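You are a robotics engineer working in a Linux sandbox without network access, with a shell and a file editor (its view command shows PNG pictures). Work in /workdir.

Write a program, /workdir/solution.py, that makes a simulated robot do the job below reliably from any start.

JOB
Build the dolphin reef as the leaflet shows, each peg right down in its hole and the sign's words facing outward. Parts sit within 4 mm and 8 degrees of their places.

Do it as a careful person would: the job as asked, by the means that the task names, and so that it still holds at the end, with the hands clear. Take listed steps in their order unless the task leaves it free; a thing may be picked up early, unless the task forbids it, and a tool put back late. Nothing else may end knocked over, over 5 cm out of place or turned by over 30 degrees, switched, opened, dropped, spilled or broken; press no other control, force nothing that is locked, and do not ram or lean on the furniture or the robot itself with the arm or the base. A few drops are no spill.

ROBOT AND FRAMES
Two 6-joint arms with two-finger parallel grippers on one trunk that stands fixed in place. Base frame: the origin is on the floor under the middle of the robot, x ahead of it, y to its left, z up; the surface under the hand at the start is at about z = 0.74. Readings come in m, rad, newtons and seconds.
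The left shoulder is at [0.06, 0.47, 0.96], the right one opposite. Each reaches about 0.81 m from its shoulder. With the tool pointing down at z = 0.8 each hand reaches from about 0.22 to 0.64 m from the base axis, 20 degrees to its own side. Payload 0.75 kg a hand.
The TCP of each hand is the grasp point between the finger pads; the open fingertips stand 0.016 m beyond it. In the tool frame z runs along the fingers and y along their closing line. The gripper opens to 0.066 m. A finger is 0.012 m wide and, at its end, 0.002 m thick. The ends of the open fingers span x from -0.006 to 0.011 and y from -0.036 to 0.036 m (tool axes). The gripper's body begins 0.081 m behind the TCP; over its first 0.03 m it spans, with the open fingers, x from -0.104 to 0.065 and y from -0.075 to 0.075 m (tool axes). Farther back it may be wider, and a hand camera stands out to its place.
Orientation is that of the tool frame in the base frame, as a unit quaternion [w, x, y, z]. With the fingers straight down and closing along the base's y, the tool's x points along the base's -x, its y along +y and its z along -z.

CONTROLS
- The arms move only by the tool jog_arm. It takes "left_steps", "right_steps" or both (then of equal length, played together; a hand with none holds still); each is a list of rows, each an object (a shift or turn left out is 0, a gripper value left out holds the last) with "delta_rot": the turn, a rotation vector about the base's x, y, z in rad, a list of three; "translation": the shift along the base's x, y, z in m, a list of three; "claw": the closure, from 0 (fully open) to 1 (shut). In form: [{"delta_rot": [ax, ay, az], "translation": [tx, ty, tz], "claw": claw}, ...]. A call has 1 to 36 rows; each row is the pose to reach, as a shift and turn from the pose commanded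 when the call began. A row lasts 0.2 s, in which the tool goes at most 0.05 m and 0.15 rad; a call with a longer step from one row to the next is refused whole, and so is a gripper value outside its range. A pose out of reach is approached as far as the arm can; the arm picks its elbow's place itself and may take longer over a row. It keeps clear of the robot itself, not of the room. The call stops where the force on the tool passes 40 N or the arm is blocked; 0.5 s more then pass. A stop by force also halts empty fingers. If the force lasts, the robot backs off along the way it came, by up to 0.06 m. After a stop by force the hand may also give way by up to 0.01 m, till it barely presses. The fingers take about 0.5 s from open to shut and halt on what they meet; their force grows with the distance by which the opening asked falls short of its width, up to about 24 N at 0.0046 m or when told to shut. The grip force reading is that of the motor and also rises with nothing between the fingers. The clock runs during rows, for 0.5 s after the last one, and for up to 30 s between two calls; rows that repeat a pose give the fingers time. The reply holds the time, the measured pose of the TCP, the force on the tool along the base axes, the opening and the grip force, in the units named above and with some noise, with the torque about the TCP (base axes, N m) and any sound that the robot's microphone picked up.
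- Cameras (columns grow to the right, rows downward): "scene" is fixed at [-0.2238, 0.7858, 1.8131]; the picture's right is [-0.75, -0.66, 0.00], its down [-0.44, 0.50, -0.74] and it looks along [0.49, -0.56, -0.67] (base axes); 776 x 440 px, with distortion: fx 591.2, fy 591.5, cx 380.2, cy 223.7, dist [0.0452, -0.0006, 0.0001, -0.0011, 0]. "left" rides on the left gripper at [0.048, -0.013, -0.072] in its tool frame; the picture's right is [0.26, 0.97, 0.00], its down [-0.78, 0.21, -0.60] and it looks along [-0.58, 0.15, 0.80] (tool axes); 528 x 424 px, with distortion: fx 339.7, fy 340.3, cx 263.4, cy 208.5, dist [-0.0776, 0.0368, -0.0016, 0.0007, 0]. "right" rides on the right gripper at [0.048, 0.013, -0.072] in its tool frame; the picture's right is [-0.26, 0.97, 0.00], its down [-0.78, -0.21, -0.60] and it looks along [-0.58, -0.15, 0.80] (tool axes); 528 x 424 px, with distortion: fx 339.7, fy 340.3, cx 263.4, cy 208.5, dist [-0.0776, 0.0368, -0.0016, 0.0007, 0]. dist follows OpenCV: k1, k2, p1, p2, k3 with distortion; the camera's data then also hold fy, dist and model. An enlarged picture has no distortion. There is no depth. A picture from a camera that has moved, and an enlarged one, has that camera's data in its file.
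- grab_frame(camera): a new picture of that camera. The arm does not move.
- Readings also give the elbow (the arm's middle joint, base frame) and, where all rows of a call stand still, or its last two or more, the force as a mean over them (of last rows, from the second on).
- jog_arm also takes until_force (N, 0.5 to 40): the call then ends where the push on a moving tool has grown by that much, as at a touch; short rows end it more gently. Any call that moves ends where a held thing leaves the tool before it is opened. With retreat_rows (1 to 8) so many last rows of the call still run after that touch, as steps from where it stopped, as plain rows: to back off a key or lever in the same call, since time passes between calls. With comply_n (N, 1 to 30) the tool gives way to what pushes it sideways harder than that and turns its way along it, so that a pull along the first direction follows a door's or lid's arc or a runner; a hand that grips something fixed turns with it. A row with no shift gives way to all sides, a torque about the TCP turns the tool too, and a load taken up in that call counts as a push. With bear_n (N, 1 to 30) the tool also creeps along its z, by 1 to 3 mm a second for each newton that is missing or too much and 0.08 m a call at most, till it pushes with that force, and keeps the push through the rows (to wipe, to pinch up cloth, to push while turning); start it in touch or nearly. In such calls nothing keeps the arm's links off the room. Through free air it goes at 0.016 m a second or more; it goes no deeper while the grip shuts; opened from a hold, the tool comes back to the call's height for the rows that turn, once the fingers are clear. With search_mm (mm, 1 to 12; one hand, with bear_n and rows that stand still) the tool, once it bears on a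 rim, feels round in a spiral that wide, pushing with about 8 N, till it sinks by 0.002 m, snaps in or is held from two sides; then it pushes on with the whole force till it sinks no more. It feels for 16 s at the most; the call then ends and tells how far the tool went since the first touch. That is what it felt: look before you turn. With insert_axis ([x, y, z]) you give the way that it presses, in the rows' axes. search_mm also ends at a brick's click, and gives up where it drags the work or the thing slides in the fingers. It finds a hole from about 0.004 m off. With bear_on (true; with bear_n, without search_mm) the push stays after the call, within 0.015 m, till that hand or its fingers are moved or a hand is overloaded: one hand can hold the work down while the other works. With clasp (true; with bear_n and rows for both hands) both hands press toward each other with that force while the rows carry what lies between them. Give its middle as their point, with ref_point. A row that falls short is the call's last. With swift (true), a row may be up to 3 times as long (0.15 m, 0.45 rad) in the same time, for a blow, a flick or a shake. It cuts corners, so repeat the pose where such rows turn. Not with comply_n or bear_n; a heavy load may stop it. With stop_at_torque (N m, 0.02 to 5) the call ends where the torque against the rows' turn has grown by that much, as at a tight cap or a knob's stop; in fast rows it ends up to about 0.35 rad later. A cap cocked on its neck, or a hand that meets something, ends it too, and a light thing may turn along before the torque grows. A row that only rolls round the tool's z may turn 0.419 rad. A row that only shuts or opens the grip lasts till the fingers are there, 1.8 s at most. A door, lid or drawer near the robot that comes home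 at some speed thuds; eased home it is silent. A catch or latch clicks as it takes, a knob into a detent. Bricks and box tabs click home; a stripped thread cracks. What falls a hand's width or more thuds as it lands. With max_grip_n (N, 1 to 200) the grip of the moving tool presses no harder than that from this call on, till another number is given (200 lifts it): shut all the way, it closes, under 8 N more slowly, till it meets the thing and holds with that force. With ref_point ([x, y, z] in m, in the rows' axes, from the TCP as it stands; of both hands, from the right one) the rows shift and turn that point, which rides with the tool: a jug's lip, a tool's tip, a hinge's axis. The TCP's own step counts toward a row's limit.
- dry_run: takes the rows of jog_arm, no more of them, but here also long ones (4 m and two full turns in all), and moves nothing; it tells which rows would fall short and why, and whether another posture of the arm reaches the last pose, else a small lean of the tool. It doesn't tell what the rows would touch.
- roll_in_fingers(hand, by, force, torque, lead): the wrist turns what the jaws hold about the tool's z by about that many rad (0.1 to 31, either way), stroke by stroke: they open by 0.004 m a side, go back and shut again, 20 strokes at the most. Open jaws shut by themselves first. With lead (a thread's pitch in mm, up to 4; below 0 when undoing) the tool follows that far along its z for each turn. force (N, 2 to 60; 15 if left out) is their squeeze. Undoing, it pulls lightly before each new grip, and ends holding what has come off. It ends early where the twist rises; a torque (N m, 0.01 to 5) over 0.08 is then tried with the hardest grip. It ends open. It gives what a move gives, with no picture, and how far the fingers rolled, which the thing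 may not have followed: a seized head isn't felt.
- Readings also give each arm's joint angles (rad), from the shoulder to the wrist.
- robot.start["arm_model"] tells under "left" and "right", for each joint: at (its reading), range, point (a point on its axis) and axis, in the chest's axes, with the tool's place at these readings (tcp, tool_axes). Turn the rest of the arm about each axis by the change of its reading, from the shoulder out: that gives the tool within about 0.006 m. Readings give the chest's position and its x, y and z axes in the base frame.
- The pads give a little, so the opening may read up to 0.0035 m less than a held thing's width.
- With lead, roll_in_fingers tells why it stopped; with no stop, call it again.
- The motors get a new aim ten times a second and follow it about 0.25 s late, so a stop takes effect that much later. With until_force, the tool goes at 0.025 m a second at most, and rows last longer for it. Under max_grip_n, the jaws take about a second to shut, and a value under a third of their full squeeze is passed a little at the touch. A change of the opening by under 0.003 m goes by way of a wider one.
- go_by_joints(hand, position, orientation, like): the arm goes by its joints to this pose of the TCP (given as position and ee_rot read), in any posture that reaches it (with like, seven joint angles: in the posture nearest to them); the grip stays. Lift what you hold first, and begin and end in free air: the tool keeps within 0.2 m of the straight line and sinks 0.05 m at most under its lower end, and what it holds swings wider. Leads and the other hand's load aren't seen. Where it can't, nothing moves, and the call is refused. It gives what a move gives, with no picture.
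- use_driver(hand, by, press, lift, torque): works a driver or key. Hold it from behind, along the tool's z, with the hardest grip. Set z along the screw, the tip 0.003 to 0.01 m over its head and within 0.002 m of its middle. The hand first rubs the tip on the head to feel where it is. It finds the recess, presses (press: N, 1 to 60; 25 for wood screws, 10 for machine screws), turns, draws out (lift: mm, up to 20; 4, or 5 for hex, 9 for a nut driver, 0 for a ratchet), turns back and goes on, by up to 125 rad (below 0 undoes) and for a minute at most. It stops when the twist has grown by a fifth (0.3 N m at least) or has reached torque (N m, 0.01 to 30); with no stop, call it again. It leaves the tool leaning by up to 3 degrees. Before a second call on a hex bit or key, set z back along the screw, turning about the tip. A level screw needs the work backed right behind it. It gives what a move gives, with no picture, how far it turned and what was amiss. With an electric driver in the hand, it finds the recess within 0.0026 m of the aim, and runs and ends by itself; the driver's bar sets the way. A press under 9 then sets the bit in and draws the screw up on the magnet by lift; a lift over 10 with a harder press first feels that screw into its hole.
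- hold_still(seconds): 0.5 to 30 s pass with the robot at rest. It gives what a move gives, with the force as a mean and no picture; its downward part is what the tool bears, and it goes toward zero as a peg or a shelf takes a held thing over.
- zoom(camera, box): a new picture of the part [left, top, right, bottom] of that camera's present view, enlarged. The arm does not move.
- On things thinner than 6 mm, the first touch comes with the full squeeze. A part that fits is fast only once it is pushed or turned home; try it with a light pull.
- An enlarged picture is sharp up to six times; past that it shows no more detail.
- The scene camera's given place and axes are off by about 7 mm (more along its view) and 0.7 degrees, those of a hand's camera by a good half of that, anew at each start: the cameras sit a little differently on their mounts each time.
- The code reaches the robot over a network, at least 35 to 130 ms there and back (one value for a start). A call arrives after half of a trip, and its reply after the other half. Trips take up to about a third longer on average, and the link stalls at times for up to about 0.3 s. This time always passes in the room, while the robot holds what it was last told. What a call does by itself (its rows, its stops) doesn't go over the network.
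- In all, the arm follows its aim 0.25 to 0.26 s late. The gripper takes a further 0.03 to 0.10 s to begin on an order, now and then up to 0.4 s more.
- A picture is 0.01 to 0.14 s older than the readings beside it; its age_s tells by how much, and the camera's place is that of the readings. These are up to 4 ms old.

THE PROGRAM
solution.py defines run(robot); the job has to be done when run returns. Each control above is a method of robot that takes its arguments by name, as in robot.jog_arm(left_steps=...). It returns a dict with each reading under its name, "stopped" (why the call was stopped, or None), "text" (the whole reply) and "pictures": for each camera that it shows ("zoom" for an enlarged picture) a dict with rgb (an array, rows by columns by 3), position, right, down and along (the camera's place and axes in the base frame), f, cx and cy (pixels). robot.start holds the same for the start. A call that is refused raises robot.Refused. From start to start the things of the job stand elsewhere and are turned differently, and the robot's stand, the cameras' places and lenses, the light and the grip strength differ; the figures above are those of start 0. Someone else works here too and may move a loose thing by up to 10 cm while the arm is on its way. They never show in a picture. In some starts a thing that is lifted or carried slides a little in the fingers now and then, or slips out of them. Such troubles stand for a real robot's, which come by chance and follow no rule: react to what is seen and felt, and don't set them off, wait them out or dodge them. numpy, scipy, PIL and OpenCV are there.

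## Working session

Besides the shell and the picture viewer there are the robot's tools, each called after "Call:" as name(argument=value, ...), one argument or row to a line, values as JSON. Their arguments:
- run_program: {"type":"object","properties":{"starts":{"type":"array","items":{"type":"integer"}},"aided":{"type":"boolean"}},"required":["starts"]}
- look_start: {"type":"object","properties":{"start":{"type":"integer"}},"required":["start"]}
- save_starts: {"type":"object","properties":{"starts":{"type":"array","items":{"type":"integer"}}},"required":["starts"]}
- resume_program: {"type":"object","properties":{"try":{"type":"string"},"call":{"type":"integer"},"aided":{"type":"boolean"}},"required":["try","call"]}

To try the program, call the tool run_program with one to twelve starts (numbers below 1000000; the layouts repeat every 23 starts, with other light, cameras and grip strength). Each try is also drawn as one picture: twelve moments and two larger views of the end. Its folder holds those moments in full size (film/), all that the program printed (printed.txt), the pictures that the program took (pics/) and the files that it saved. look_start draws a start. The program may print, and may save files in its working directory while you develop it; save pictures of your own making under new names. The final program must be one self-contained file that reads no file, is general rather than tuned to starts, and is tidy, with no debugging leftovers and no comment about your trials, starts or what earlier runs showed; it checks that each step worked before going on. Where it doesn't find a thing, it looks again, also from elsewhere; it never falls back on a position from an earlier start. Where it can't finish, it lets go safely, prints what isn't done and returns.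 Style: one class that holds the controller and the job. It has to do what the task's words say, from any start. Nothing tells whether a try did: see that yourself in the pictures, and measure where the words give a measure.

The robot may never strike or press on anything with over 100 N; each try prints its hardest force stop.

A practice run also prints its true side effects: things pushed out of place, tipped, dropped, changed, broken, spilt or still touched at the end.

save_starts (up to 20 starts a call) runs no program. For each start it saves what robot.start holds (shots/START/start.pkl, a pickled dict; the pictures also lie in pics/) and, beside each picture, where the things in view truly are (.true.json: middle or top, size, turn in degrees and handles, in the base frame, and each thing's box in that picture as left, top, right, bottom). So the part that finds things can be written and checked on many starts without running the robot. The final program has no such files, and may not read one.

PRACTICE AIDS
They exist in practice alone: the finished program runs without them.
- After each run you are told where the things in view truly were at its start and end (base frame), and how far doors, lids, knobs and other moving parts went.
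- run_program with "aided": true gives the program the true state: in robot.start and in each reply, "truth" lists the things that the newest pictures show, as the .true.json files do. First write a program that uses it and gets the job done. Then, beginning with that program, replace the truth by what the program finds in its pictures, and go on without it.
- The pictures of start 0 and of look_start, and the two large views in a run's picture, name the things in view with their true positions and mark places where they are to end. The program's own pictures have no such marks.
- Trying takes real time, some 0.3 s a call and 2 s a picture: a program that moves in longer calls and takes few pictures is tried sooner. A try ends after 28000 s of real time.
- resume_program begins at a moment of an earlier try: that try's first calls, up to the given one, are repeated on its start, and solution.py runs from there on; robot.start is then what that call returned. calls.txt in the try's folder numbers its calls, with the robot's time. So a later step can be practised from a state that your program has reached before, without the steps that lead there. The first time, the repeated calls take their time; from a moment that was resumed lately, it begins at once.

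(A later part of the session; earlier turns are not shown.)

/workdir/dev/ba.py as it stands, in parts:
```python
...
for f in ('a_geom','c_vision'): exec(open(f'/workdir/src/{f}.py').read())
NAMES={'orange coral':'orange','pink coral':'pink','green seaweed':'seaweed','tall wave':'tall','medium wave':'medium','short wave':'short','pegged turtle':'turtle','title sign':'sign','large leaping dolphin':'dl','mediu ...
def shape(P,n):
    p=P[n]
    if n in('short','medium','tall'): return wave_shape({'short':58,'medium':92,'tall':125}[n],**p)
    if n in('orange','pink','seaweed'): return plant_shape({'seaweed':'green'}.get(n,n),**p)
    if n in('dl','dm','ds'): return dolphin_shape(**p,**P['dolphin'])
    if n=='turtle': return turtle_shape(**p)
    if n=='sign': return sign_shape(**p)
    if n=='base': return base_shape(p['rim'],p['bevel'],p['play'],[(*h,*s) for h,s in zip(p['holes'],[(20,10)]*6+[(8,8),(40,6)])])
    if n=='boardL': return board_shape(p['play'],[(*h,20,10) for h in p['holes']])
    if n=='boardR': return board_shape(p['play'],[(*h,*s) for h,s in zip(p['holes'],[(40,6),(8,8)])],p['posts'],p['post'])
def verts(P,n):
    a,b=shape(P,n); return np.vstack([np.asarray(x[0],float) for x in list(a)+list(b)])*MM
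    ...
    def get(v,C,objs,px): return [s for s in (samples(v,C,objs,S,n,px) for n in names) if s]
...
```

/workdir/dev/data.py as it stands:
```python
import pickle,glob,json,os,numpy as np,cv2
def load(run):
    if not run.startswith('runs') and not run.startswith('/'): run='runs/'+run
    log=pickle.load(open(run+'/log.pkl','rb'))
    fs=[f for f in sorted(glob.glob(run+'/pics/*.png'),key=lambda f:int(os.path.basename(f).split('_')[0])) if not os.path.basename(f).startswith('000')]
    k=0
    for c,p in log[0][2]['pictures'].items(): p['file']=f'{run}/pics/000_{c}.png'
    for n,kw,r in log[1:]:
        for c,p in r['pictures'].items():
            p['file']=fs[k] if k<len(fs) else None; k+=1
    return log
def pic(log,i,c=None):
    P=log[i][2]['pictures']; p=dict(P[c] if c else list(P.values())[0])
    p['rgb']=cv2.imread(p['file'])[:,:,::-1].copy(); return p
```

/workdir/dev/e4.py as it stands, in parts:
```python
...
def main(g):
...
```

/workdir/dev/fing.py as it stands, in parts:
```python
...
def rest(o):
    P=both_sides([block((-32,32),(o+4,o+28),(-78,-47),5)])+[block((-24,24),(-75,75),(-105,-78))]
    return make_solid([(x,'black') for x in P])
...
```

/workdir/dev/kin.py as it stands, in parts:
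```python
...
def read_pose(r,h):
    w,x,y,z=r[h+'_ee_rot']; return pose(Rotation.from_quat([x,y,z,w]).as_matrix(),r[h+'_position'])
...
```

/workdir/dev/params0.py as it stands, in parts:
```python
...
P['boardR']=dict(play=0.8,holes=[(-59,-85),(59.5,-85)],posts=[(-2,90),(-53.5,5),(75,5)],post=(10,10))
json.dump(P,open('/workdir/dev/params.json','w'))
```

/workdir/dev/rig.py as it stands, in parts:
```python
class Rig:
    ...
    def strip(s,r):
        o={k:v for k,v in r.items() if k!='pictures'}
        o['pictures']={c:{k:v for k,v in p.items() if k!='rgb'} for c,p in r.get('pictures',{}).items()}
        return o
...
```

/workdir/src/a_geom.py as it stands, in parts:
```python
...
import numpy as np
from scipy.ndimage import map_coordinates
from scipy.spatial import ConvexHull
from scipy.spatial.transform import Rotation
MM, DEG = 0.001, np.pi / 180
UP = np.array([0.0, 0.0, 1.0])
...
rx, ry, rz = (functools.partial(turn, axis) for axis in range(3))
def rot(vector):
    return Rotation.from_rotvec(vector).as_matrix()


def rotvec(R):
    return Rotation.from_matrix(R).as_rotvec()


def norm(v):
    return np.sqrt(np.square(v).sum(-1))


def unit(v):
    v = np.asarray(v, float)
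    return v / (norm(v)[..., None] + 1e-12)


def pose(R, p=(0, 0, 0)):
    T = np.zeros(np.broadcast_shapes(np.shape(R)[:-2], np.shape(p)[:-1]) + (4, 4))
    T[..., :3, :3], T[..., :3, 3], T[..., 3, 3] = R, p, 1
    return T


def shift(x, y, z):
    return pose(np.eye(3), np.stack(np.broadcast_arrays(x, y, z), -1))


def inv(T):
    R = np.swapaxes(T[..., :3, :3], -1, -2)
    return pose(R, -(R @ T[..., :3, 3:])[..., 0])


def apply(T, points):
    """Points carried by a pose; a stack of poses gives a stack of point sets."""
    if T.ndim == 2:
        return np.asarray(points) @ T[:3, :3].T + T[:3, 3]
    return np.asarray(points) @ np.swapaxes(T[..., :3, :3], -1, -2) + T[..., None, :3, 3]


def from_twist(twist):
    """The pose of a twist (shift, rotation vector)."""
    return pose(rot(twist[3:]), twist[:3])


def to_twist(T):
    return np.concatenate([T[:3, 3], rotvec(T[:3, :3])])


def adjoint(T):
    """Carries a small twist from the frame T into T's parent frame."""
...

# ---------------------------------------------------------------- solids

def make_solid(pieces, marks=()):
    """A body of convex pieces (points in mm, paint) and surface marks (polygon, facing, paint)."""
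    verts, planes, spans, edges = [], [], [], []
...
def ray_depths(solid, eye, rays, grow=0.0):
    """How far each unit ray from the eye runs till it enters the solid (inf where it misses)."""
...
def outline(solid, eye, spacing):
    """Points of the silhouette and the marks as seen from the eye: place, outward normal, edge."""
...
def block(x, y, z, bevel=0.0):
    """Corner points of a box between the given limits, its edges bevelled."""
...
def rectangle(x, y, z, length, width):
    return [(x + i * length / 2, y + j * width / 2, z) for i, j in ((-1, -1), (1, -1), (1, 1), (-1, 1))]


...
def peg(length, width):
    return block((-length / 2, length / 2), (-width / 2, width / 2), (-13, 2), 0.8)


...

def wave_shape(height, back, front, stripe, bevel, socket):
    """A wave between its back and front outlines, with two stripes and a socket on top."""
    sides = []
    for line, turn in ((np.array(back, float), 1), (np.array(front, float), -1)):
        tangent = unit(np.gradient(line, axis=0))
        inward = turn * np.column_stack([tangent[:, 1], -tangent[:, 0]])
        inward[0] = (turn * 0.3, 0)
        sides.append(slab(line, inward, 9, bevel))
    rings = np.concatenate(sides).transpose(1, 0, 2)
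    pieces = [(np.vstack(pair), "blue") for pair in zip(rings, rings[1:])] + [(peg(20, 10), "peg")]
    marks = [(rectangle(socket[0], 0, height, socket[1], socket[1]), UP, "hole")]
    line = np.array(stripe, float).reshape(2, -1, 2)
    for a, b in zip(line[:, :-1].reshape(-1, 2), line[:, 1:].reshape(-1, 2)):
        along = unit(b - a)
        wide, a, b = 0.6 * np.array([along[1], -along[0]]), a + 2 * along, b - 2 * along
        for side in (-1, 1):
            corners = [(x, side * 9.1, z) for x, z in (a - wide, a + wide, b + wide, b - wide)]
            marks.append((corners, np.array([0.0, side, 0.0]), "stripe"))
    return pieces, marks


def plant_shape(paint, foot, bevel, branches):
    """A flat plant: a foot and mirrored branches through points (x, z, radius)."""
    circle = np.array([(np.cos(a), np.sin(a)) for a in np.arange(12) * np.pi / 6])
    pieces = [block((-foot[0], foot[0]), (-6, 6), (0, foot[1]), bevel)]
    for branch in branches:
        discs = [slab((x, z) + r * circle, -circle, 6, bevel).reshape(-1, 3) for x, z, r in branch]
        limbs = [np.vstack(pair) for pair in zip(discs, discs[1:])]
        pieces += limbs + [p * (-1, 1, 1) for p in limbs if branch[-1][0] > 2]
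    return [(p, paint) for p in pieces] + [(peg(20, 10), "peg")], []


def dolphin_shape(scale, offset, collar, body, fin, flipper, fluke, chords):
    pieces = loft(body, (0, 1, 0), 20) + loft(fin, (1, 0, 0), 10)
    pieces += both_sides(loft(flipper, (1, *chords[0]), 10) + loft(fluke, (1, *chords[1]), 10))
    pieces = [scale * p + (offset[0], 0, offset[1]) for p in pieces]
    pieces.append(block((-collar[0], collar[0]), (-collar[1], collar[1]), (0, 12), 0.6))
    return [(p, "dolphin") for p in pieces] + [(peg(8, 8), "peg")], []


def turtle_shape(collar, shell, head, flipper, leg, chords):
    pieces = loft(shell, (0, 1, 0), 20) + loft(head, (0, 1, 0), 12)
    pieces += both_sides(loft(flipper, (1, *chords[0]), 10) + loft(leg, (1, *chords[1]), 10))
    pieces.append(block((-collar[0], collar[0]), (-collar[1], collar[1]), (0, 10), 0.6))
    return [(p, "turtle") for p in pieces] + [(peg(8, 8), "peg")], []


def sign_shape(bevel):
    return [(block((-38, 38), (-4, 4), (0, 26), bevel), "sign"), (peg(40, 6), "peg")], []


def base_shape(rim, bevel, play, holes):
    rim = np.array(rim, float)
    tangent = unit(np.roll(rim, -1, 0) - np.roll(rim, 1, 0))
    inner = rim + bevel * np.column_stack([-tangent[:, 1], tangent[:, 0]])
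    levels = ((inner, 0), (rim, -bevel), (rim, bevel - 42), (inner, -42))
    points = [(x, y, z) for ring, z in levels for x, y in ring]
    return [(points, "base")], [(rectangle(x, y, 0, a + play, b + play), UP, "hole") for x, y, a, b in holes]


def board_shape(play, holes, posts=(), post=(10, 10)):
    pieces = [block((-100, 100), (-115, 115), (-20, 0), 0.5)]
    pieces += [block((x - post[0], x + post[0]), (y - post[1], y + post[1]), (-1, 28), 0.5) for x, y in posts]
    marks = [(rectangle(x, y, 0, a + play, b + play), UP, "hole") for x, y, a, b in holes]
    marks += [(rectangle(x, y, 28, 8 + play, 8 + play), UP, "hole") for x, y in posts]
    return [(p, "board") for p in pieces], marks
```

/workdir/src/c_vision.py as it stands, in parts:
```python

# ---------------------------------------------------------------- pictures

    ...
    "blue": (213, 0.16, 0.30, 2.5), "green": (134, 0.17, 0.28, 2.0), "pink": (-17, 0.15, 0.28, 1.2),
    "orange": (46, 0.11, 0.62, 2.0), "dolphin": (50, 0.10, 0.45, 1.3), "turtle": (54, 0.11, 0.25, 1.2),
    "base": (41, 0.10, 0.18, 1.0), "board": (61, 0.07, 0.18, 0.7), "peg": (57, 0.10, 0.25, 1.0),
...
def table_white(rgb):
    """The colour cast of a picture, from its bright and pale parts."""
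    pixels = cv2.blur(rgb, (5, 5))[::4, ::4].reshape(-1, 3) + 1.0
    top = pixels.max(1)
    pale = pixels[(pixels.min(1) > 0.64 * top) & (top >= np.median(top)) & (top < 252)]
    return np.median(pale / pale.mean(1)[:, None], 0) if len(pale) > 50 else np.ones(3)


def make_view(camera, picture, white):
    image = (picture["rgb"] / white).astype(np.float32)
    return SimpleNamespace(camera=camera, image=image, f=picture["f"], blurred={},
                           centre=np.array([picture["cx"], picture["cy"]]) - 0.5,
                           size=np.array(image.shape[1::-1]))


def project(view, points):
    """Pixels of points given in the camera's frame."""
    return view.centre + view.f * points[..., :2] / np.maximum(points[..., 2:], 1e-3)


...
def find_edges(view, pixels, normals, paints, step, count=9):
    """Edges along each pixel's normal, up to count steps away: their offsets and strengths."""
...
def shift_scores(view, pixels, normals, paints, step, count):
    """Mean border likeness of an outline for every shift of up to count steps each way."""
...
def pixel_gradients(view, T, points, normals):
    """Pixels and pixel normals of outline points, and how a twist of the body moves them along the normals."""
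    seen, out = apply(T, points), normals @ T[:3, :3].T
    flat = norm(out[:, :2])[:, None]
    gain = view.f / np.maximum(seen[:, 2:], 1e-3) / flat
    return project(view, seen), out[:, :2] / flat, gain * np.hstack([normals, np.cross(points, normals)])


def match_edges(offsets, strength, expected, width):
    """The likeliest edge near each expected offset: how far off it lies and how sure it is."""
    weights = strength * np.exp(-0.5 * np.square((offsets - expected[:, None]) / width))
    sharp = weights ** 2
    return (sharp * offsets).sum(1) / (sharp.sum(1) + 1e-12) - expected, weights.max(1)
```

```bash
cd /workdir && cat > dev/gen_data.py <<'E'
import json,textwrap,numpy as np
P=json.load(open('/workdir/dev/params.json'))
def f(x,d=1):
    if isinstance(x,(list,tuple)): return '('+',~'.join(f(y,d) for y in x)+')' if not isinstance(x[0],(list,tuple)) else '['+', '.join(f(y,d) for y in x)+']'
    if isinstance(x,str): return '"%s"'%x
    return '%g'%(round(x,d)+0.0)
def call(head,fn,kw,tail=',',ind=8):
    lines=[]
    for k,v in kw.items():
        t='%s=%s,'%(k,f(v,2 if k in('chords','socket','play','holes') else 1))
        if lines and len(lines[-1])+len(t)<117: lines[-1]+=' '+t
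        else: lines+=textwrap.wrap(t,118,initial_indent=' '*ind,subsequent_indent=' '*(ind+len(k)+2))
    return (head+fn+'(\n'+'\n'.join(lines)[:-1]+')'+tail+'\n').replace('~',' ')
o='''

# ---------------------------------------------------------------- the kit, in mm
# A part's frame lies where its peg meets its body: x along the part, y through it, z up.

'''
H=P['base']['holes']; names=['seaweed','medium wave','orange coral','tall wave','pink coral','short wave','turtle','sign']; sizes=[(20,10)]*6+[(8,8),(40,6)]
o+='# The leaflet, in its order: what each part stands on, where, and the size of its peg.\nLEAFLET = {\n'
for n in ['seaweed','pink coral','orange coral','short wave','medium wave','tall wave','sign','turtle']:
    k=names.index(n); o+='    "%s": ("base", %s, %s),\n'%(n,f(H[k]+[0]),f(sizes[k]))
for n,w,h in (('small','short',58),('medium','medium',92),('large','tall',125)): o+='    "%s dolphin": ("%s wave", %s, (8, 8)),\n'%(n,w,f([P[w]['socket'][0],0,h]))
o=o.replace('~',' ')+'}\n'
o+=call('DOLPHIN = ','dict',P['dolphin'],'',4)+'SHAPES = {\n'
for n,k,c in (('seaweed','seaweed','green'),('pink coral','pink','pink'),('orange coral','orange','orange')): o+=call('    "%s": '%n,'plant_shape',dict(paint=c,**P[k]))
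for k,h in (('short',58),('medium',92),('tall',125)): o+=call('    "%s wave": '%k,'wave_shape',dict(height=h,**P[k]))
o+='    "sign": sign_shape(bevel=%s),\n'%f(P['sign']['bevel'])+call('    "turtle": ','turtle_shape',P['turtle'])
for n,k in (('small','ds'),('medium','dm'),('large','dl')): o+='    "%s dolphin": dolphin_shape(%s, %s, **DOLPHIN),\n'%(n,f(P[k]['scale'],3),f(P[k]['offset']).replace('~',' '))
b=P['base']; o+=call('    "base": ','base_shape',dict(rim=b['rim'],bevel=b['bevel'],play=b['play']))[:-3]+',\n        holes=[(*at[:2], *size) for on, at, size in LEAFLET.values() if on == "base"]),\n'
o+='''    "coral board": board_shape([(x, y, 20, 10) for x in (-50, 50) for y in (-85, 0, 85)]),
    "dolphin board": board_shape([(-58, -85, 40, 6), (58, -85, 8, 8)], posts=[(0, 90), (-52, 5), (76, 5)]),
}
'''
open('/workdir/src/b_kit.py','w').write(o)
E
python3 - <<'E'
s=open('/workdir/src/a_geom.py').read()
a=s.index('def board_shape')
s=s[:a]+'''def board_shape(holes, posts=()):
    pieces = [block((-100, 100), (-115, 115), (-20, 0), 0.5)]
    pieces += [block((x - 10, x + 10), (y - 9, y + 9), (-1, 28), 0.5) for x, y in posts]
    marks = [(rectangle(x, y, 0, a + 1, b + 1), UP, "hole") for x, y, a, b in holes]
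    marks += [(rectangle(x, y, 28, 9, 9), UP, "hole") for x, y in posts]
    return [(p, "board") for p in pieces], marks


def finger_shape(side):
    """A finger in the tool's axes, with the inner face of its tip at y = 0."""
    def rings(*levels):
        return [(x, side * y, z) for z, xs, ys in levels for x in xs for y in ys]
    middle, root = (-28, (-16.4, 18.4), (4.4, 20.9)), (-44, (-22.3, 23), (6, 28))
    return [(rings((16, (-0.5, 9.45), (0, 1.7)), middle), "black"), (rings(middle, root), ""),
            (rings(root, (-47, (-24, 28), (6, 29)), (-58, (-28, 31), (7, 29)), (-81, (-22, 27), (7, 29))), "")], []


def distance_field(solid):
    """The distance to a solid on a grid around it."""
    cell = max(2.5 * MM, solid.radius / 36)
    low, high = solid.verts.min(0) - 6 * cell, solid.verts.max(0) + 7 * cell
    grid = np.stack(np.meshgrid(*(np.arange(a, b, cell) for a, b in zip(low, high)), indexing="ij"))
    ways = unit([w for w in itertools.product(range(-2, 3), repeat=3) if 1 in np.abs(w)]).astype(np.float32)
    reach = ways @ grid.reshape(3, -1).astype(np.float32)
    depths = [(reach - np.float32(ways @ solid.verts[span].T).max(1)[:, None]).max(0) for span in solid.spans]
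    return SimpleNamespace(low=low, cell=cell, values=np.min(depths, 0).reshape(grid.shape[1:]))


def distances(field, points):
    cells = (points.reshape(-1, 3) - field.low) / field.cell
    inside = np.clip(cells, 0, np.array(field.values.shape) - 1)
    near, beyond = map_coordinates(field.values, inside.T, order=1), norm(cells - inside) * field.cell
    far = np.sqrt(near ** 2 + beyond ** 2 + 12 * field.cell * beyond)
    return np.where(beyond > 0, far, near).reshape(points.shape[:-1])


def spread_points(points, count):
    """So many of the points, as far from each other as may be."""
    chosen, gaps = [], norm(points - points.mean(0))
    for _ in range(count):
        chosen.append(points[gaps.argmax()])
        gaps = np.minimum(gaps, norm(points - chosen[-1]))
    return np.array(chosen)
'''
open('/workdir/src/a_geom.py','w').write(s)
s=open('/workdir/dev/ba.py').read()
s=s.replace("board_shape(p['play'],","board_shape(").replace(",p['posts'],p['post'])",",p['posts'])")
open('/workdir/dev/ba.py','w').write(s)
s=open('/workdir/src/c_vision.py').read()
s=s.replace('picture["cy"]]) - 0.5','picture["cy"]]) - 0.38')
open('/workdir/src/c_vision.py','w').write(s)
E
python3 dev/gen_data.py; cat src/b_kit.py
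python3 - <<'E'
import json,glob,numpy as np
for s in (0,1,8):
    T={}
    for f in glob.glob(f'/workdir/shots/{s}/pics/*.true.json')+glob.glob(f'/workdir/shots/{s}/*.true.json'):
        d=json.load(open(f)); d=d if isinstance(d,list) else d.get('things',d)
        for t in d: T[t['name'],tuple(t['centre'])]=t
    B=[t for t in T.values() if t['name']=='reef base'][0]['centre']
    for t in T.values():
        if not any(k in t['name'] for k in ('wave','dolphin','coral','seaweed','turtle','title','drying')) and (s==0 or 'leaf' in t['name'] or 'parcel' in t['name'] or 'block' in t['name']): print(s,t['name'],np.round(np.array(t['centre'])-[B[0],B[1],0.74],3),t['size'],t['yaw'])
E
```

```text
# ---------------------------------------------------------------- the kit, in mm
# A part's frame lies where its peg meets its body: x along the part, y through it, z up.

# The leaflet, in its order: what each part stands on, where, and the size of its peg.
LEAFLET = {
    "seaweed": ("base", (-132.9, -7.6, 0), (20, 10)),
    "pink coral": ("base", (115.3, -11.3, 0), (20, 10)),
    "orange coral": ("base", (-15, 62.6, 0), (20, 10)),
    "short wave": ("base", (27.2, -11.4, 0), (20, 10)),
    "medium wave": ("base", (-77.9, 28.5, 0), (20, 10)),
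    "tall wave": ("base", (65.1, 55.7, 0), (20, 10)),
    "sign": ("base", (37.4, -69.4, 0), (40, 6)),
    "turtle": ("base", (-64.7, -49.5, 0), (8, 8)),
    "small dolphin": ("short wave", (0.3, 0, 58), (8, 8)),
    "medium dolphin": ("medium wave", (0.2, 0, 92), (8, 8)),
    "large dolphin": ("tall wave", (0.6, 0, 125), (8, 8)),
}
DOLPHIN = dict(
    collar=(6.1, 6),
    body=[(-55.1, 0, -8.2, 2.4, 0.4), (-43.3, 0, -0.8, 3.6, 4), (-37.1, 0, 3.4, 4.9, 5.6), (-25.7, 0, 10.4, 8.2, 9),
          (-16.4, 0, 14.3, 9.9, 10.6), (-5, 0, 18, 11.2, 12.6), (3.9, 0, 20.6, 12, 13), (12, 0, 23.2, 11.5, 12.1),
          (22.1, 0, 24.4, 10.3, 11.4), (28.6, 0, 25.4, 8.7, 9.7), (30.5, 0, 25.2, 7.7, 8.6),
          (37.9, 0, 24.9, 3.8, 3.1), (45.6, 0, 26.1, 1.5, 1.6)],
    fin=[(-4.7, 0, 29, 11.4, 2.9), (-12.7, 0, 36.3, 6.1, 1.9), (-18.5, 0, 38.8, 3.6, 1.5),
         (-22.2, 0, 39.7, 1.7, 1.2)],
    flipper=[(15.3, 7.9, 16.1, 6, 3.3), (10.5, 16.5, 10.6, 4.3, 1.9), (4, 23.9, 4.8, 0.5, 0.9)],
    fluke=[(-48.8, -0.5, -5.2, 6.2, 2.6), (-52.9, 8.3, -7.7, 4.4, 2.2), (-56.7, 13.8, -9.5, 2.4, 1.7),
           (-61.1, 18.5, -11.3, 0.6, 0.7)], chords=[(0.21, 0.36), (0.32, 0.39)])
SHAPES = {
    "seaweed": plant_shape(
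        paint="green", foot=(13.9, 6.5), bevel=1,
        branches=[[(0, 4.3, 3.5), (0, 66, 3.5)], [(-0.3, 5.6, 3.4), (10, 19.6, 3.4), (9, 33.5, 3.5),
                  (15, 49.8, 3.6)]]),
    "pink coral": plant_shape(
        paint="pink", foot=(14, 6.9), bevel=0.3,
        branches=[[(-0.1, 5, 3.9), (0, 37, 4)], [(2.2, 8.9, 4), (12, 34, 4)], [(4.2, 8.8, 3.8), (14.3, 16.4, 4.1),
                  (21.1, 25.1, 3.9)]]),
    "orange coral": plant_shape(
        paint="orange", foot=(14, 6.7), bevel=0.5,
        branches=[[(-0.1, 5, 3.8), (0, 48, 3.8)], [(0.3, 9.3, 2.4), (13.7, 20.9, 4.3), (24.8, 25.5, 2.9),
                  (27.1, 35.9, 3.8)], [(13, 19.8, 3.8), (16, 42, 3.8)]]),
    "short wave": wave_shape(
        height=58,
        back=[(-28.1, 0), (-22.3, 6.1), (-17.5, 14.6), (-15, 23.8), (-14.3, 32), (-14.9, 45.9), (-13.4, 51.1),
              (-7.8, 57.8), (7.7, 57.7), (16.7, 56.7), (23.6, 54.1), (26.7, 50.6), (29.7, 42.7), (28.8, 38.1)],
        front=[(24.2, 0), (16.3, 4.4), (10.8, 12.6), (9.4, 22.6), (11, 31.4), (13.5, 35.9), (15.6, 37.9), (17.6, 39),
               (18.6, 38.9), (19.5, 38.9), (21.3, 37.7), (22.4, 35.3), (24.4, 34), (26.2, 34.7)],
        stripe=[(-18.9, 2.6), (-9.8, 14.2), (-4.7, 42.7), (9.5, 50.9), (-11.8, 2.6), (-2.9, 13.9), (1.8, 38.8),
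                (16.5, 46.8)], bevel=1.3, socket=(0.27, 8.4)),
    "medium wave": wave_shape(
        height=92,
        back=[(-28, 0), (-21.6, 10.7), (-17.2, 24), (-14.5, 41.9), (-14.3, 58.4), (-15, 76), (-13, 85.3),
              (-7.7, 91.8), (9.2, 91.7), (17.8, 90.4), (23.5, 88.1), (27.8, 82.8), (29.8, 74.7), (27.7, 69.8)],
        front=[(24.5, 0), (15.7, 10.6), (11.4, 23.2), (9.6, 41), (10.6, 59.4), (12.9, 68.4), (15.3, 71.7),
               (17.3, 72.7), (17.8, 72.8), (19.8, 72.8), (22, 70.7), (21.9, 70), (23.6, 68.2), (25.3, 68.2)],
        stripe=[(-19, 2.2), (-9.5, 23.2), (-4.4, 76.9), (9.4, 85), (-11.9, 2.2), (-2.6, 22.8), (2.5, 73.2),
                (16.4, 80.9)], bevel=1.3, socket=(0.24, 8.38)),
    "tall wave": wave_shape(
        height=125,
        back=[(-27.8, 0), (-21, 15.7), (-17.1, 32), (-14.7, 51.5), (-14, 74.7), (-14.7, 96.9), (-14.2, 112.1),
              (-12.1, 119.5), (-7.3, 124.9), (9.3, 124.8), (20.1, 123.2), (25.6, 119.6), (27.6, 116.3), (30, 110.3),
              (29, 104.7)],
        front=[(24.7, 0), (16.4, 15.4), (11.9, 33.6), (10, 56.1), (10.1, 77.7), (11.9, 97.4), (14.2, 103.1),
               (15.6, 104.3), (16.7, 105.3), (19.5, 105.8), (20.8, 105.3), (22.4, 103.2), (23.7, 101.4), (25, 101),
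               (26.6, 101.6)],
        stripe=[(-18.7, 1.9), (-9.1, 32.1), (-4.2, 109.9), (9.5, 117.9), (-11.6, 1.9), (-2.2, 31.6), (2.8, 106.3),
                (16.5, 113.8)], bevel=1.3, socket=(0.57, 8.45)),
    "sign": sign_shape(bevel=1.2),
    "turtle": turtle_shape(
        collar=(6, 6.1),
        shell=[(-25.8, 0, 11.5, 2.3, 1.9), (-23.1, 0, 12.6, 6.7, 3.6), (-18.3, 0, 13.5, 11.9, 5.8),
               (-8.7, 0, 14.7, 16.6, 8.6), (-1.8, 0, 14.9, 17.9, 9.8), (5.8, 0, 14.8, 16.9, 9.2),
               (14.7, 0, 14.4, 13.8, 6.5), (18.8, 0, 14.6, 7.4, 4.8), (20.3, 0, 15, 5.1, 3.9)],
        head=[(18.6, 0, 14.2, 5.1, 4.5), (23.4, 0, 14, 4.3, 3.7), (29.7, 0, 15.9, 5.2, 4.4), (33.1, 0, 16.4, 3.5, 3),
              (34.3, 0, 16.3, 1.7, 1.8)],
        flipper=[(14.6, 10.4, 11.5, 4.7, 3.3), (16.7, 20, 10.2, 4.2, 2.6), (16.1, 25.5, 9.2, 4.1, 2.2),
                 (12.4, 29.5, 8.3, 2.8, 1.7), (5.2, 34, 7, 0.5, 0.8)],
        leg=[(-17.3, 10.3, 10.7, 5.2, 2.9), (-23.4, 15.7, 8.8, 5, 2), (-30.4, 16.8, 7, 1.1, 1)],
        chords=[(0.04, 0.01), (0.26, 0.09)]),
    "small dolphin": dolphin_shape(0.772, (0.1, 1.7), **DOLPHIN),
    "medium dolphin": dolphin_shape(1, (0, 0), **DOLPHIN),
    "large dolphin": dolphin_shape(1.257, (-0.1, -1.9), **DOLPHIN),
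    "base": base_shape(
        rim=[(168.7, 21.8), (161.4, 48), (142.7, 70.3), (112, 86.5), (74.5, 95.1), (33.1, 98.4), (-38.7, 99.4),
             (-80.4, 96.2), (-118.6, 86.6), (-147.8, 69.1), (-162.8, 46.4), (-167.8, 23), (-167.4, -20.1),
             (-162.6, -45.3), (-148.2, -68.7), (-119.5, -87.2), (-81.6, -97.5), (-37.8, -101), (29.3, -98.1),
             (72.6, -92.6), (108.6, -82.1), (137.6, -65.2), (155.7, -43.7), (165.7, -17.3)], bevel=2.4, play=0.32,
        holes=[(*at[:2], *size) for on, at, size in LEAFLET.values() if on == "base"]),
    "coral board": board_shape([(x, y, 20, 10) for x in (-50, 50) for y in (-85, 0, 85)]),
    "dolphin board": board_shape([(-58, -85, 40, 6), (58, -85, 8, 8)], posts=[(0, 90), (-52, 5), (76, 5)]),
}
0 reef base [0.    0.    0.021] [0.336, 0.201, 0.042] -90.0
```

View /workdir/runs/008_start3/film.png

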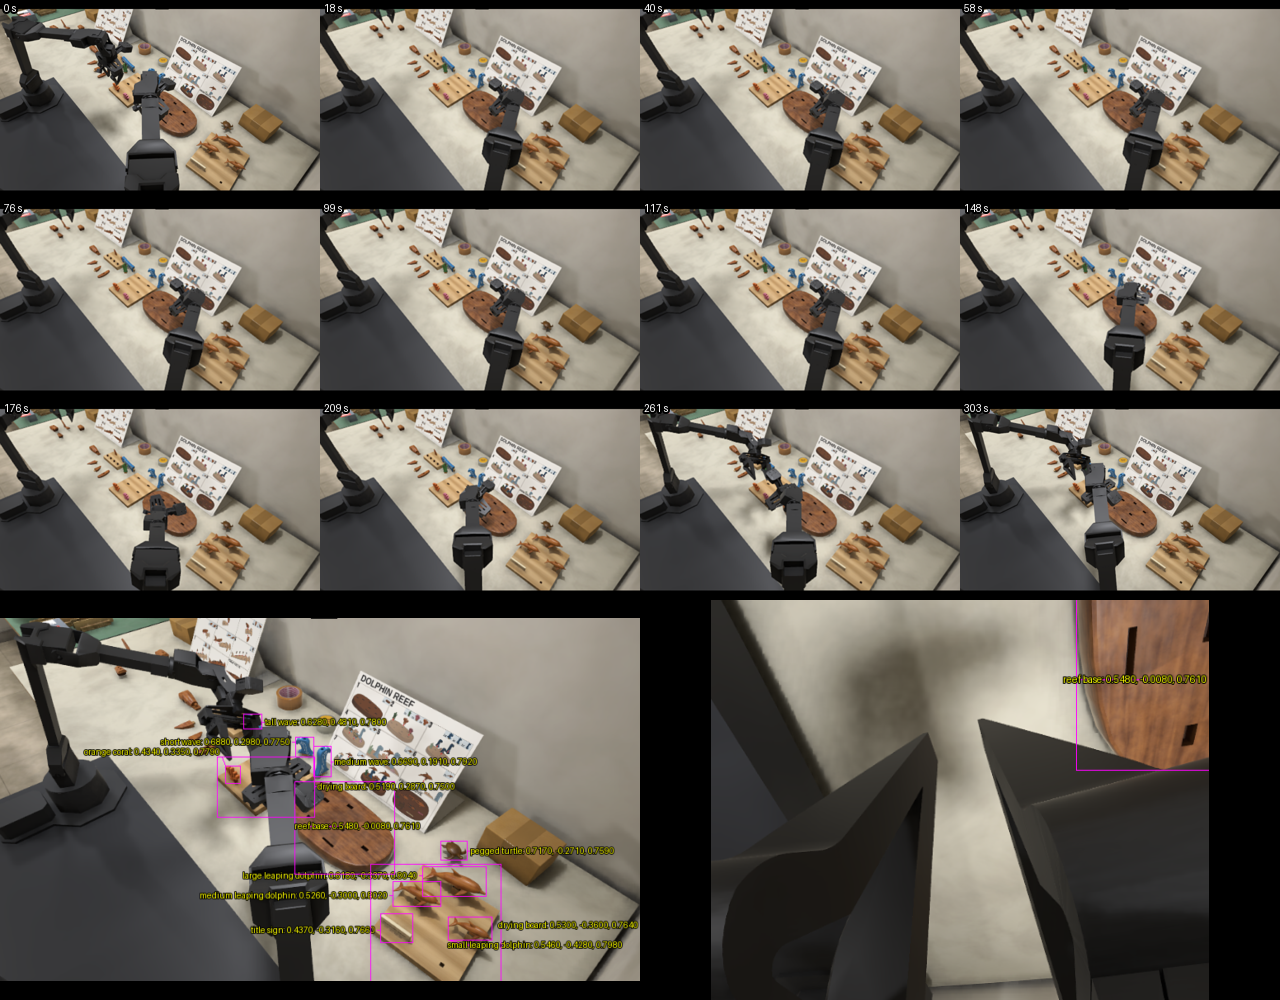

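```bash
cd /workdir && cat > src/d_arms.py <<'E'


# ---------------------------------------------------------------- the arms

HANDS = ("left", "right")
OTHER = {"left": "right", "right": "left"}
SIDE = {"left": -1.0, "right": 1.0}
SHOULDERS = {hand: np.array([0.06, -0.47 * SIDE[hand], 0.96]) for hand in HANDS}
UPPER_ARM, FOREARM, HAND_LENGTH, CRANK = 0.30585, 0.3, 0.1997, 0.196
JOINTS_LOW = np.array([-1.2, -0.9, 0.42, -2.9, 0.2, -2.98])
JOINTS_HIGH = np.array([1.7, 1.2, 2.7, 2.9, 2.12, 2.98])
REST = {"left": np.array([0.0, -0.3, 1.7, 0, 1.5, 0]), "right": np.array([0.25, -0.3, 1.7, 0, 1.5, 0])}
WIDE_OPEN = 66 * MM
FINGERTIP = np.array([4.5, 0, 15]) * MM


def arm_links(hand, q):
    """The places of shoulder, elbow and wrist, the joints' axes and the tool's pose at joint angles q."""
    s, q = SIDE[hand], np.moveaxis(q, -1, 0)
    waist = rz(s * q[0])
    forearm = waist @ ry(q[1] + q[2]) @ rz(s * q[3])
    tool = forearm @ ry(q[4]) @ rz(s * q[5])
    elbow = SHOULDERS[hand] + UPPER_ARM * (waist @ ry(q[1] + CRANK))[..., 2]
    wrist = elbow + FOREARM * forearm[..., 2]
    axes = [s * waist[..., 2], waist[..., 1], waist[..., 1], s * forearm[..., 2], forearm[..., 1], s * tool[..., 2]]
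    places = np.broadcast_arrays(SHOULDERS[hand], SHOULDERS[hand], elbow, wrist, wrist, wrist)
    return np.stack(places, -2), np.stack(axes, -2), pose(tool, wrist + HAND_LENGTH * tool[..., 2])


def tool_pose(hand, q):
    return arm_links(hand, q)[2]


def solve_arm(hand, T):
    """The joint angles for tool poses, elbow up; not a number where a pose is too far."""
    s, wrist = SIDE[hand], T[..., :3, 3] - HAND_LENGTH * T[..., :3, 2] - SHOULDERS[hand]
    cosine = (np.square(wrist).sum(-1) - UPPER_ARM ** 2 - FOREARM ** 2) / (2 * UPPER_ARM * FOREARM)
    bend = np.arccos(np.where(np.abs(cosine) <= 1, cosine, np.nan))
    bearing = np.arctan2(wrist[..., 1], wrist[..., 0])
    lean = np.arctan2(norm(wrist[..., :2]), wrist[..., 2])
    lean = lean - np.arctan2(FOREARM * np.sin(bend), UPPER_ARM + FOREARM * cosine)
    M = np.swapaxes(rz(bearing) @ ry(lean + bend), -1, -2) @ T[..., :3, :3]
    return np.stack([s * bearing, lean - CRANK, bend + CRANK, s * np.arctan2(M[..., 1, 2], M[..., 0, 2]),
                     np.arccos(np.clip(M[..., 2, 2], -1, 1)), s * np.arctan2(M[..., 2, 1], -M[..., 2, 0])], -1)


def joint_room(q):
    """How far joint angles are from their nearest limit; below 0 where they cannot be taken."""
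    return np.nan_to_num(np.minimum(q - JOINTS_LOW, JOINTS_HIGH - q).min(-1), nan=-1)


def posture_cost(q):
    """Grows near the joints' limits, with a stretched elbow and with a straight or twisted wrist."""
    near = np.exp(-np.maximum(0, np.minimum(q - JOINTS_LOW, JOINTS_HIGH - q)) / (0.1, 0.06, 0.2, 0.2, 0.15, 0.12))
    return np.where(joint_room(q) > 0, 3 * near.sum(-1) + 0.15 * q[..., 3] ** 2, np.inf)


def joint_loads(hand, q):
    """The torques of the arm's own weight."""
    places, axes, T = arm_links(hand, q)
    shoulder, elbow, wrist = (places[..., k, :] for k in (0, 2, 3))
    loads = np.zeros(np.shape(q))
    for newtons, centre, joints in ((7.8, 0.3 * shoulder + 0.7 * elbow, 2), (7.4, 0.4 * elbow + 0.6 * wrist, 3),
                                    (7.4, wrist + 0.09 * T[..., :3, 2], 6)):
        loads[..., :joints] += (np.cross(centre[..., None, :] - places, -newtons * UP) * axes).sum(-1)[..., :joints]
    return loads


def friction_lead(hand, q, way):
    """How far the command must lie beyond q for the joints to get there from that way (-1 to 1)."""
    load = np.clip(joint_loads(hand, q)[..., 1:2], 1, None) * (0, 1, 0, 0, 0, 0)
    return (way * ((3.5, 8, 10, 5, 5, 7) + 1.6 * load) - (0, 8, 6.5, 0, 1, 0) - 2.2 * load) / 1000


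@functools.lru_cache(None)
def hand_balls(hand):
    """Balls (x, y, z, radius) that cover the shut gripper, and which way each goes as it opens."""
    balls = []
    for z in (15, 12, 7, 0, -9, -20, -33, -50, -68):
        back = min(16 - z, 66)
        radius = min(0.9 + 0.17 * back, 12)
        for x in np.linspace(radius - 0.5 - 0.37 * back, 9.5 + 0.2 * back + 7 * (z < -45) - radius, 3):
            balls += [(x, side * (0.1 * back + radius), z, radius, side) for side in (-1, 1)]
    balls += [(x, y, -97, 22, 0) for x in (-4, 13) for y in (-60, -30, 0, 30, 60)]
    balls += [(0, -22, -142, 36, 0), (0, 22, -142, 36, 0), (0, 0, -190, 42, 0), (-50, 0, -138, 32, 0),
              (-86, -8, -116, 29, 0), (-86, 8, -116, 29, 0), (56, 15 * SIDE[hand], -82, 15, 0)]
    balls = np.array(balls)
    return balls[:, :3] * MM, balls[:, 3] * MM, np.outer(balls[:, 4], (0, 0.5, 0))


def gripper_balls(hand, T, opening):
    centres, radii, parting = hand_balls(hand)
    return apply(T, centres + np.asarray(opening)[..., None, None] * parting), radii


def arm_balls(hand, q):
    places = arm_links(hand, q)[0]
    shoulder, elbow, wrist = (places[..., k:k + 1, :] for k in (0, 2, 3))
    knee = shoulder + 0.3 * (rz(SIDE[hand] * q[..., 0]) @ ry(q[..., 1]))[..., None, :, 2]
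    shares = np.linspace(0, 1, 7)[:, None]
    centres = np.concatenate([shoulder + shares[1:] * (knee - shoulder), elbow + shares[:-1] * (wrist - elbow)], -2)
    return centres, np.full(12, 0.05)


# ---------------------------------------------------------------- grips

def pinches(part):
    """Where the fingertips may pinch a part: place (x, z), closing line, width, cost of setting it in so."""
    through, along = (0, 1, 0), (1, 0, 0)
    if part.endswith("wave"):
        height = {"short": 58, "medium": 92, "tall": 125}[part.split()[0]]
        waists = {58: (22,), 92: (33, 45, 56), 125: (45, 62, 80)}[height]
        return ([(-1, z, through, 18, z / 30) for z in np.linspace(13, height - 10, height // 18)]
                + [(17, height - 10, through, 18, height / 15)] + [(-2, z, along, 25, 0.8 + z / 30) for z in waists])
    if part.endswith("dolphin"):
        scale, rise = {"small": (0.772, 1.7), "medium": (1, 0), "large": (1.257, -1.9)}[part.split()[0]]
        return [(scale * x, scale * z + rise, ry(-0.3) @ rx(roll) @ through, scale * width, abs(x) / 8 + 2 * abs(roll))
                for x, z, width in ((2, 20, 24), (14, 23.4, 22.5), (-12, 15.7, 21))
                for roll in ((0, -0.35, 0.35, -0.7, 0.7) if x == 2 else (0,))]
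    if part == "turtle":
        return [(-1.5, 14.5, rz(slew) @ rx(roll) @ through, 36, 3 * abs(roll) + 2 * abs(slew))
                for roll in (0, -0.25, 0.25) for slew in (0, -0.4, 0.4)] + [(26, 15, through, 10, 5)]
    if part == "sign":
        return [(x, 14, through, 8, abs(x) / 8) for x in (0, -14, 14, -28, 28)]
    heights, edges = {"seaweed": ((11, 20, 34, 48, 60), ((26, 26),)), "pink coral": ((11, 20, 32), ((25, 50),)),
                      "orange coral": ((11, 20, 32, 44), ((32, 61), (45, 8)))}[part]
    return [(0, z, through, 12, z / 25) for z in heights] + [(0, z, along, w, 1.5 + z / 25) for z, w in edges]


def make_grips(part, field):
    """The tool's poses in the part's frame at which the gripper can come in and shut on it."""
    poses, widths, costs = [], [], []
    for x, z, closing, width, cost in pinches(part):
        down = unit(np.cross(closing, np.cross(closing, UP)))
        facing = np.column_stack([np.cross(closing, down), closing, down])
        deeper = 4 * MM if part == "turtle" or part.endswith("dolphin") else 0
        for angle, flip in itertools.product(np.arange(-170, 181, 10) * DEG, (0, np.pi)):
            poses.append(pose(facing @ ry(angle) @ rz(flip), (x * MM, 0, z * MM)) @ shift(*deeper * UP - FINGERTIP))
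            widths.append(width * MM)
            costs.append(cost)
    poses, widths, costs = np.array(poses), np.array(widths), np.array(costs)
    openings = np.zeros(len(poses))
    for spare in (5, 12, 20):
        opening = np.minimum(widths + spare * MM, WIDE_OPEN)
        centres, radii = gripper_balls("right", poses @ shift(0, 0, -np.arange(0, 60, 6)[:, None] * MM), opening)
        openings = np.where((distances(field, centres) - radii).min((0, 2)) > (0.5 + spare / 8) * MM, opening, openings)
    centres, radii = gripper_balls("right", poses, widths)
    fits = (openings > 0) & ((distances(field, centres) - radii).min(1) > -1.5 * MM)
    costs += 0.1 * (20 - (openings - widths) / MM)
    return SimpleNamespace(poses=poses[fits], widths=widths[fits], openings=openings[fits], costs=costs[fits])


# ---------------------------------------------------------------- the bench

TABLE = 0.74
PEG_LENGTH = 13 * MM
FIXTURES = ("base", "coral board", "dolphin board")
FINGERS = {f"{hand} finger {side:+}": (hand, side) for hand in HANDS for side in (-1, 1)}
NODES = ["scene", *HANDS, *(f"{hand} {what}" for hand in HANDS for what in ("arm", "camera")), *FINGERS, *SHAPES]
SLOTS = {name: slice(6 * k, 6 * k + 6) for k, name in enumerate(NODES)}
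BEND_SLOTS = {hand: slice(6 * len(NODES) + 12 * k, 6 * len(NODES) + 12 * k + 12) for k, hand in enumerate(HANDS)}
STATES = 6 * len(NODES) + 24

# Where the parts are set up to dry, in their boards' frames.
DRYING = {
    "orange coral": ("coral board", (-50, -85, 0)), "pink coral": ("coral board", (50, -85, 0)),
    "sign": ("dolphin board", (-58, -85, 0)), "large dolphin": ("dolphin board", (0, 90, 28)),
    "medium dolphin": ("dolphin board", (-52, 5, 28)), "small dolphin": ("dolphin board", (76, 5, 28)),
}
# Room that the arms keep out of, in the base's frame; the robot's stand is in the robot's.
KEEP_OUT = {
    "leaflet": [(x, y, z) for x in (-250, 170) for y, z in ((138, -42), (230, 223), (240, 223), (335, -42))],
    "parcel": block((290, 450), (225, 355), (-42, 50)),
    "other kit": block((-950, -560), (-160, 130), (-42, 20)),
    "side wall": block((625, 900), (-900, 600), (-100, 1200)),
    "stand": block((-300, 200), (-700, 700), (600, 835)),
}
E
cat > src/e_belief.py <<'E'


class Trouble(Exception):
    """A step did not work out."""


class ReefBuilder:
    """Builds the dolphin reef.

    One Kalman filter holds where the cameras, hands and things truly are. Each of them is a node with a pose in
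    its parent's frame; pictures correct the nodes by matching the outlines of their shapes to edges.
    """

    def __init__(self, robot):
        self.robot = robot
        self.solids = {name: make_solid(*shape) for name, shape in SHAPES.items()}
        self.fields = {name: distance_field(solid) for name, solid in self.solids.items()}
        self.corners = {part: spread_points(self.solids[part].verts, 40) for part in LEAFLET}
        self.grips = {part: make_grips(part, self.fields[part]) for part in LEAFLET}
        self.solids.update({name: make_solid(*finger_shape(side)) for name, (_, side) in FINGERS.items()})
        self.zones = {name: make_solid([(points, "")]) for name, points in KEEP_OUT.items()}
        self.whites = {camera: table_white(picture["rgb"]) for camera, picture in robot.start["pictures"].items()}
        self.local, self.parent, self.cov = {}, {}, np.zeros((STATES, STATES))
        self.bends = {hand: np.zeros(12) for hand in HANDS}
        self.trims = {hand: np.zeros((2, 6)) for hand in HANDS}
        self.joints, self.opening, self.aim = {}, {}, {}
        self.random = np.random.default_rng(0)
        self.put("scene", None, camera_pose(robot.start["pictures"]["scene"]), (7, 7, 12), 0.7)
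        for hand in HANDS:
            self.aim[hand] = read_pose(robot.start, hand)
            self.put(f"{hand} arm", None, shift(*SHOULDERS[hand]), 1.2, 0.12)
            self.put(hand, f"{hand} arm", np.eye(4), 0.6, 0.2)
            mount = inv(self.aim[hand]) @ camera_pose(robot.start["pictures"][hand])
            self.put(f"{hand} camera", hand, mount, (2.5, 2.5, 4.5), 0.3)
            offsets, sags = (12, 14, 14, 45, 35, 50), (0, 2, 4, 10, 8, 0)
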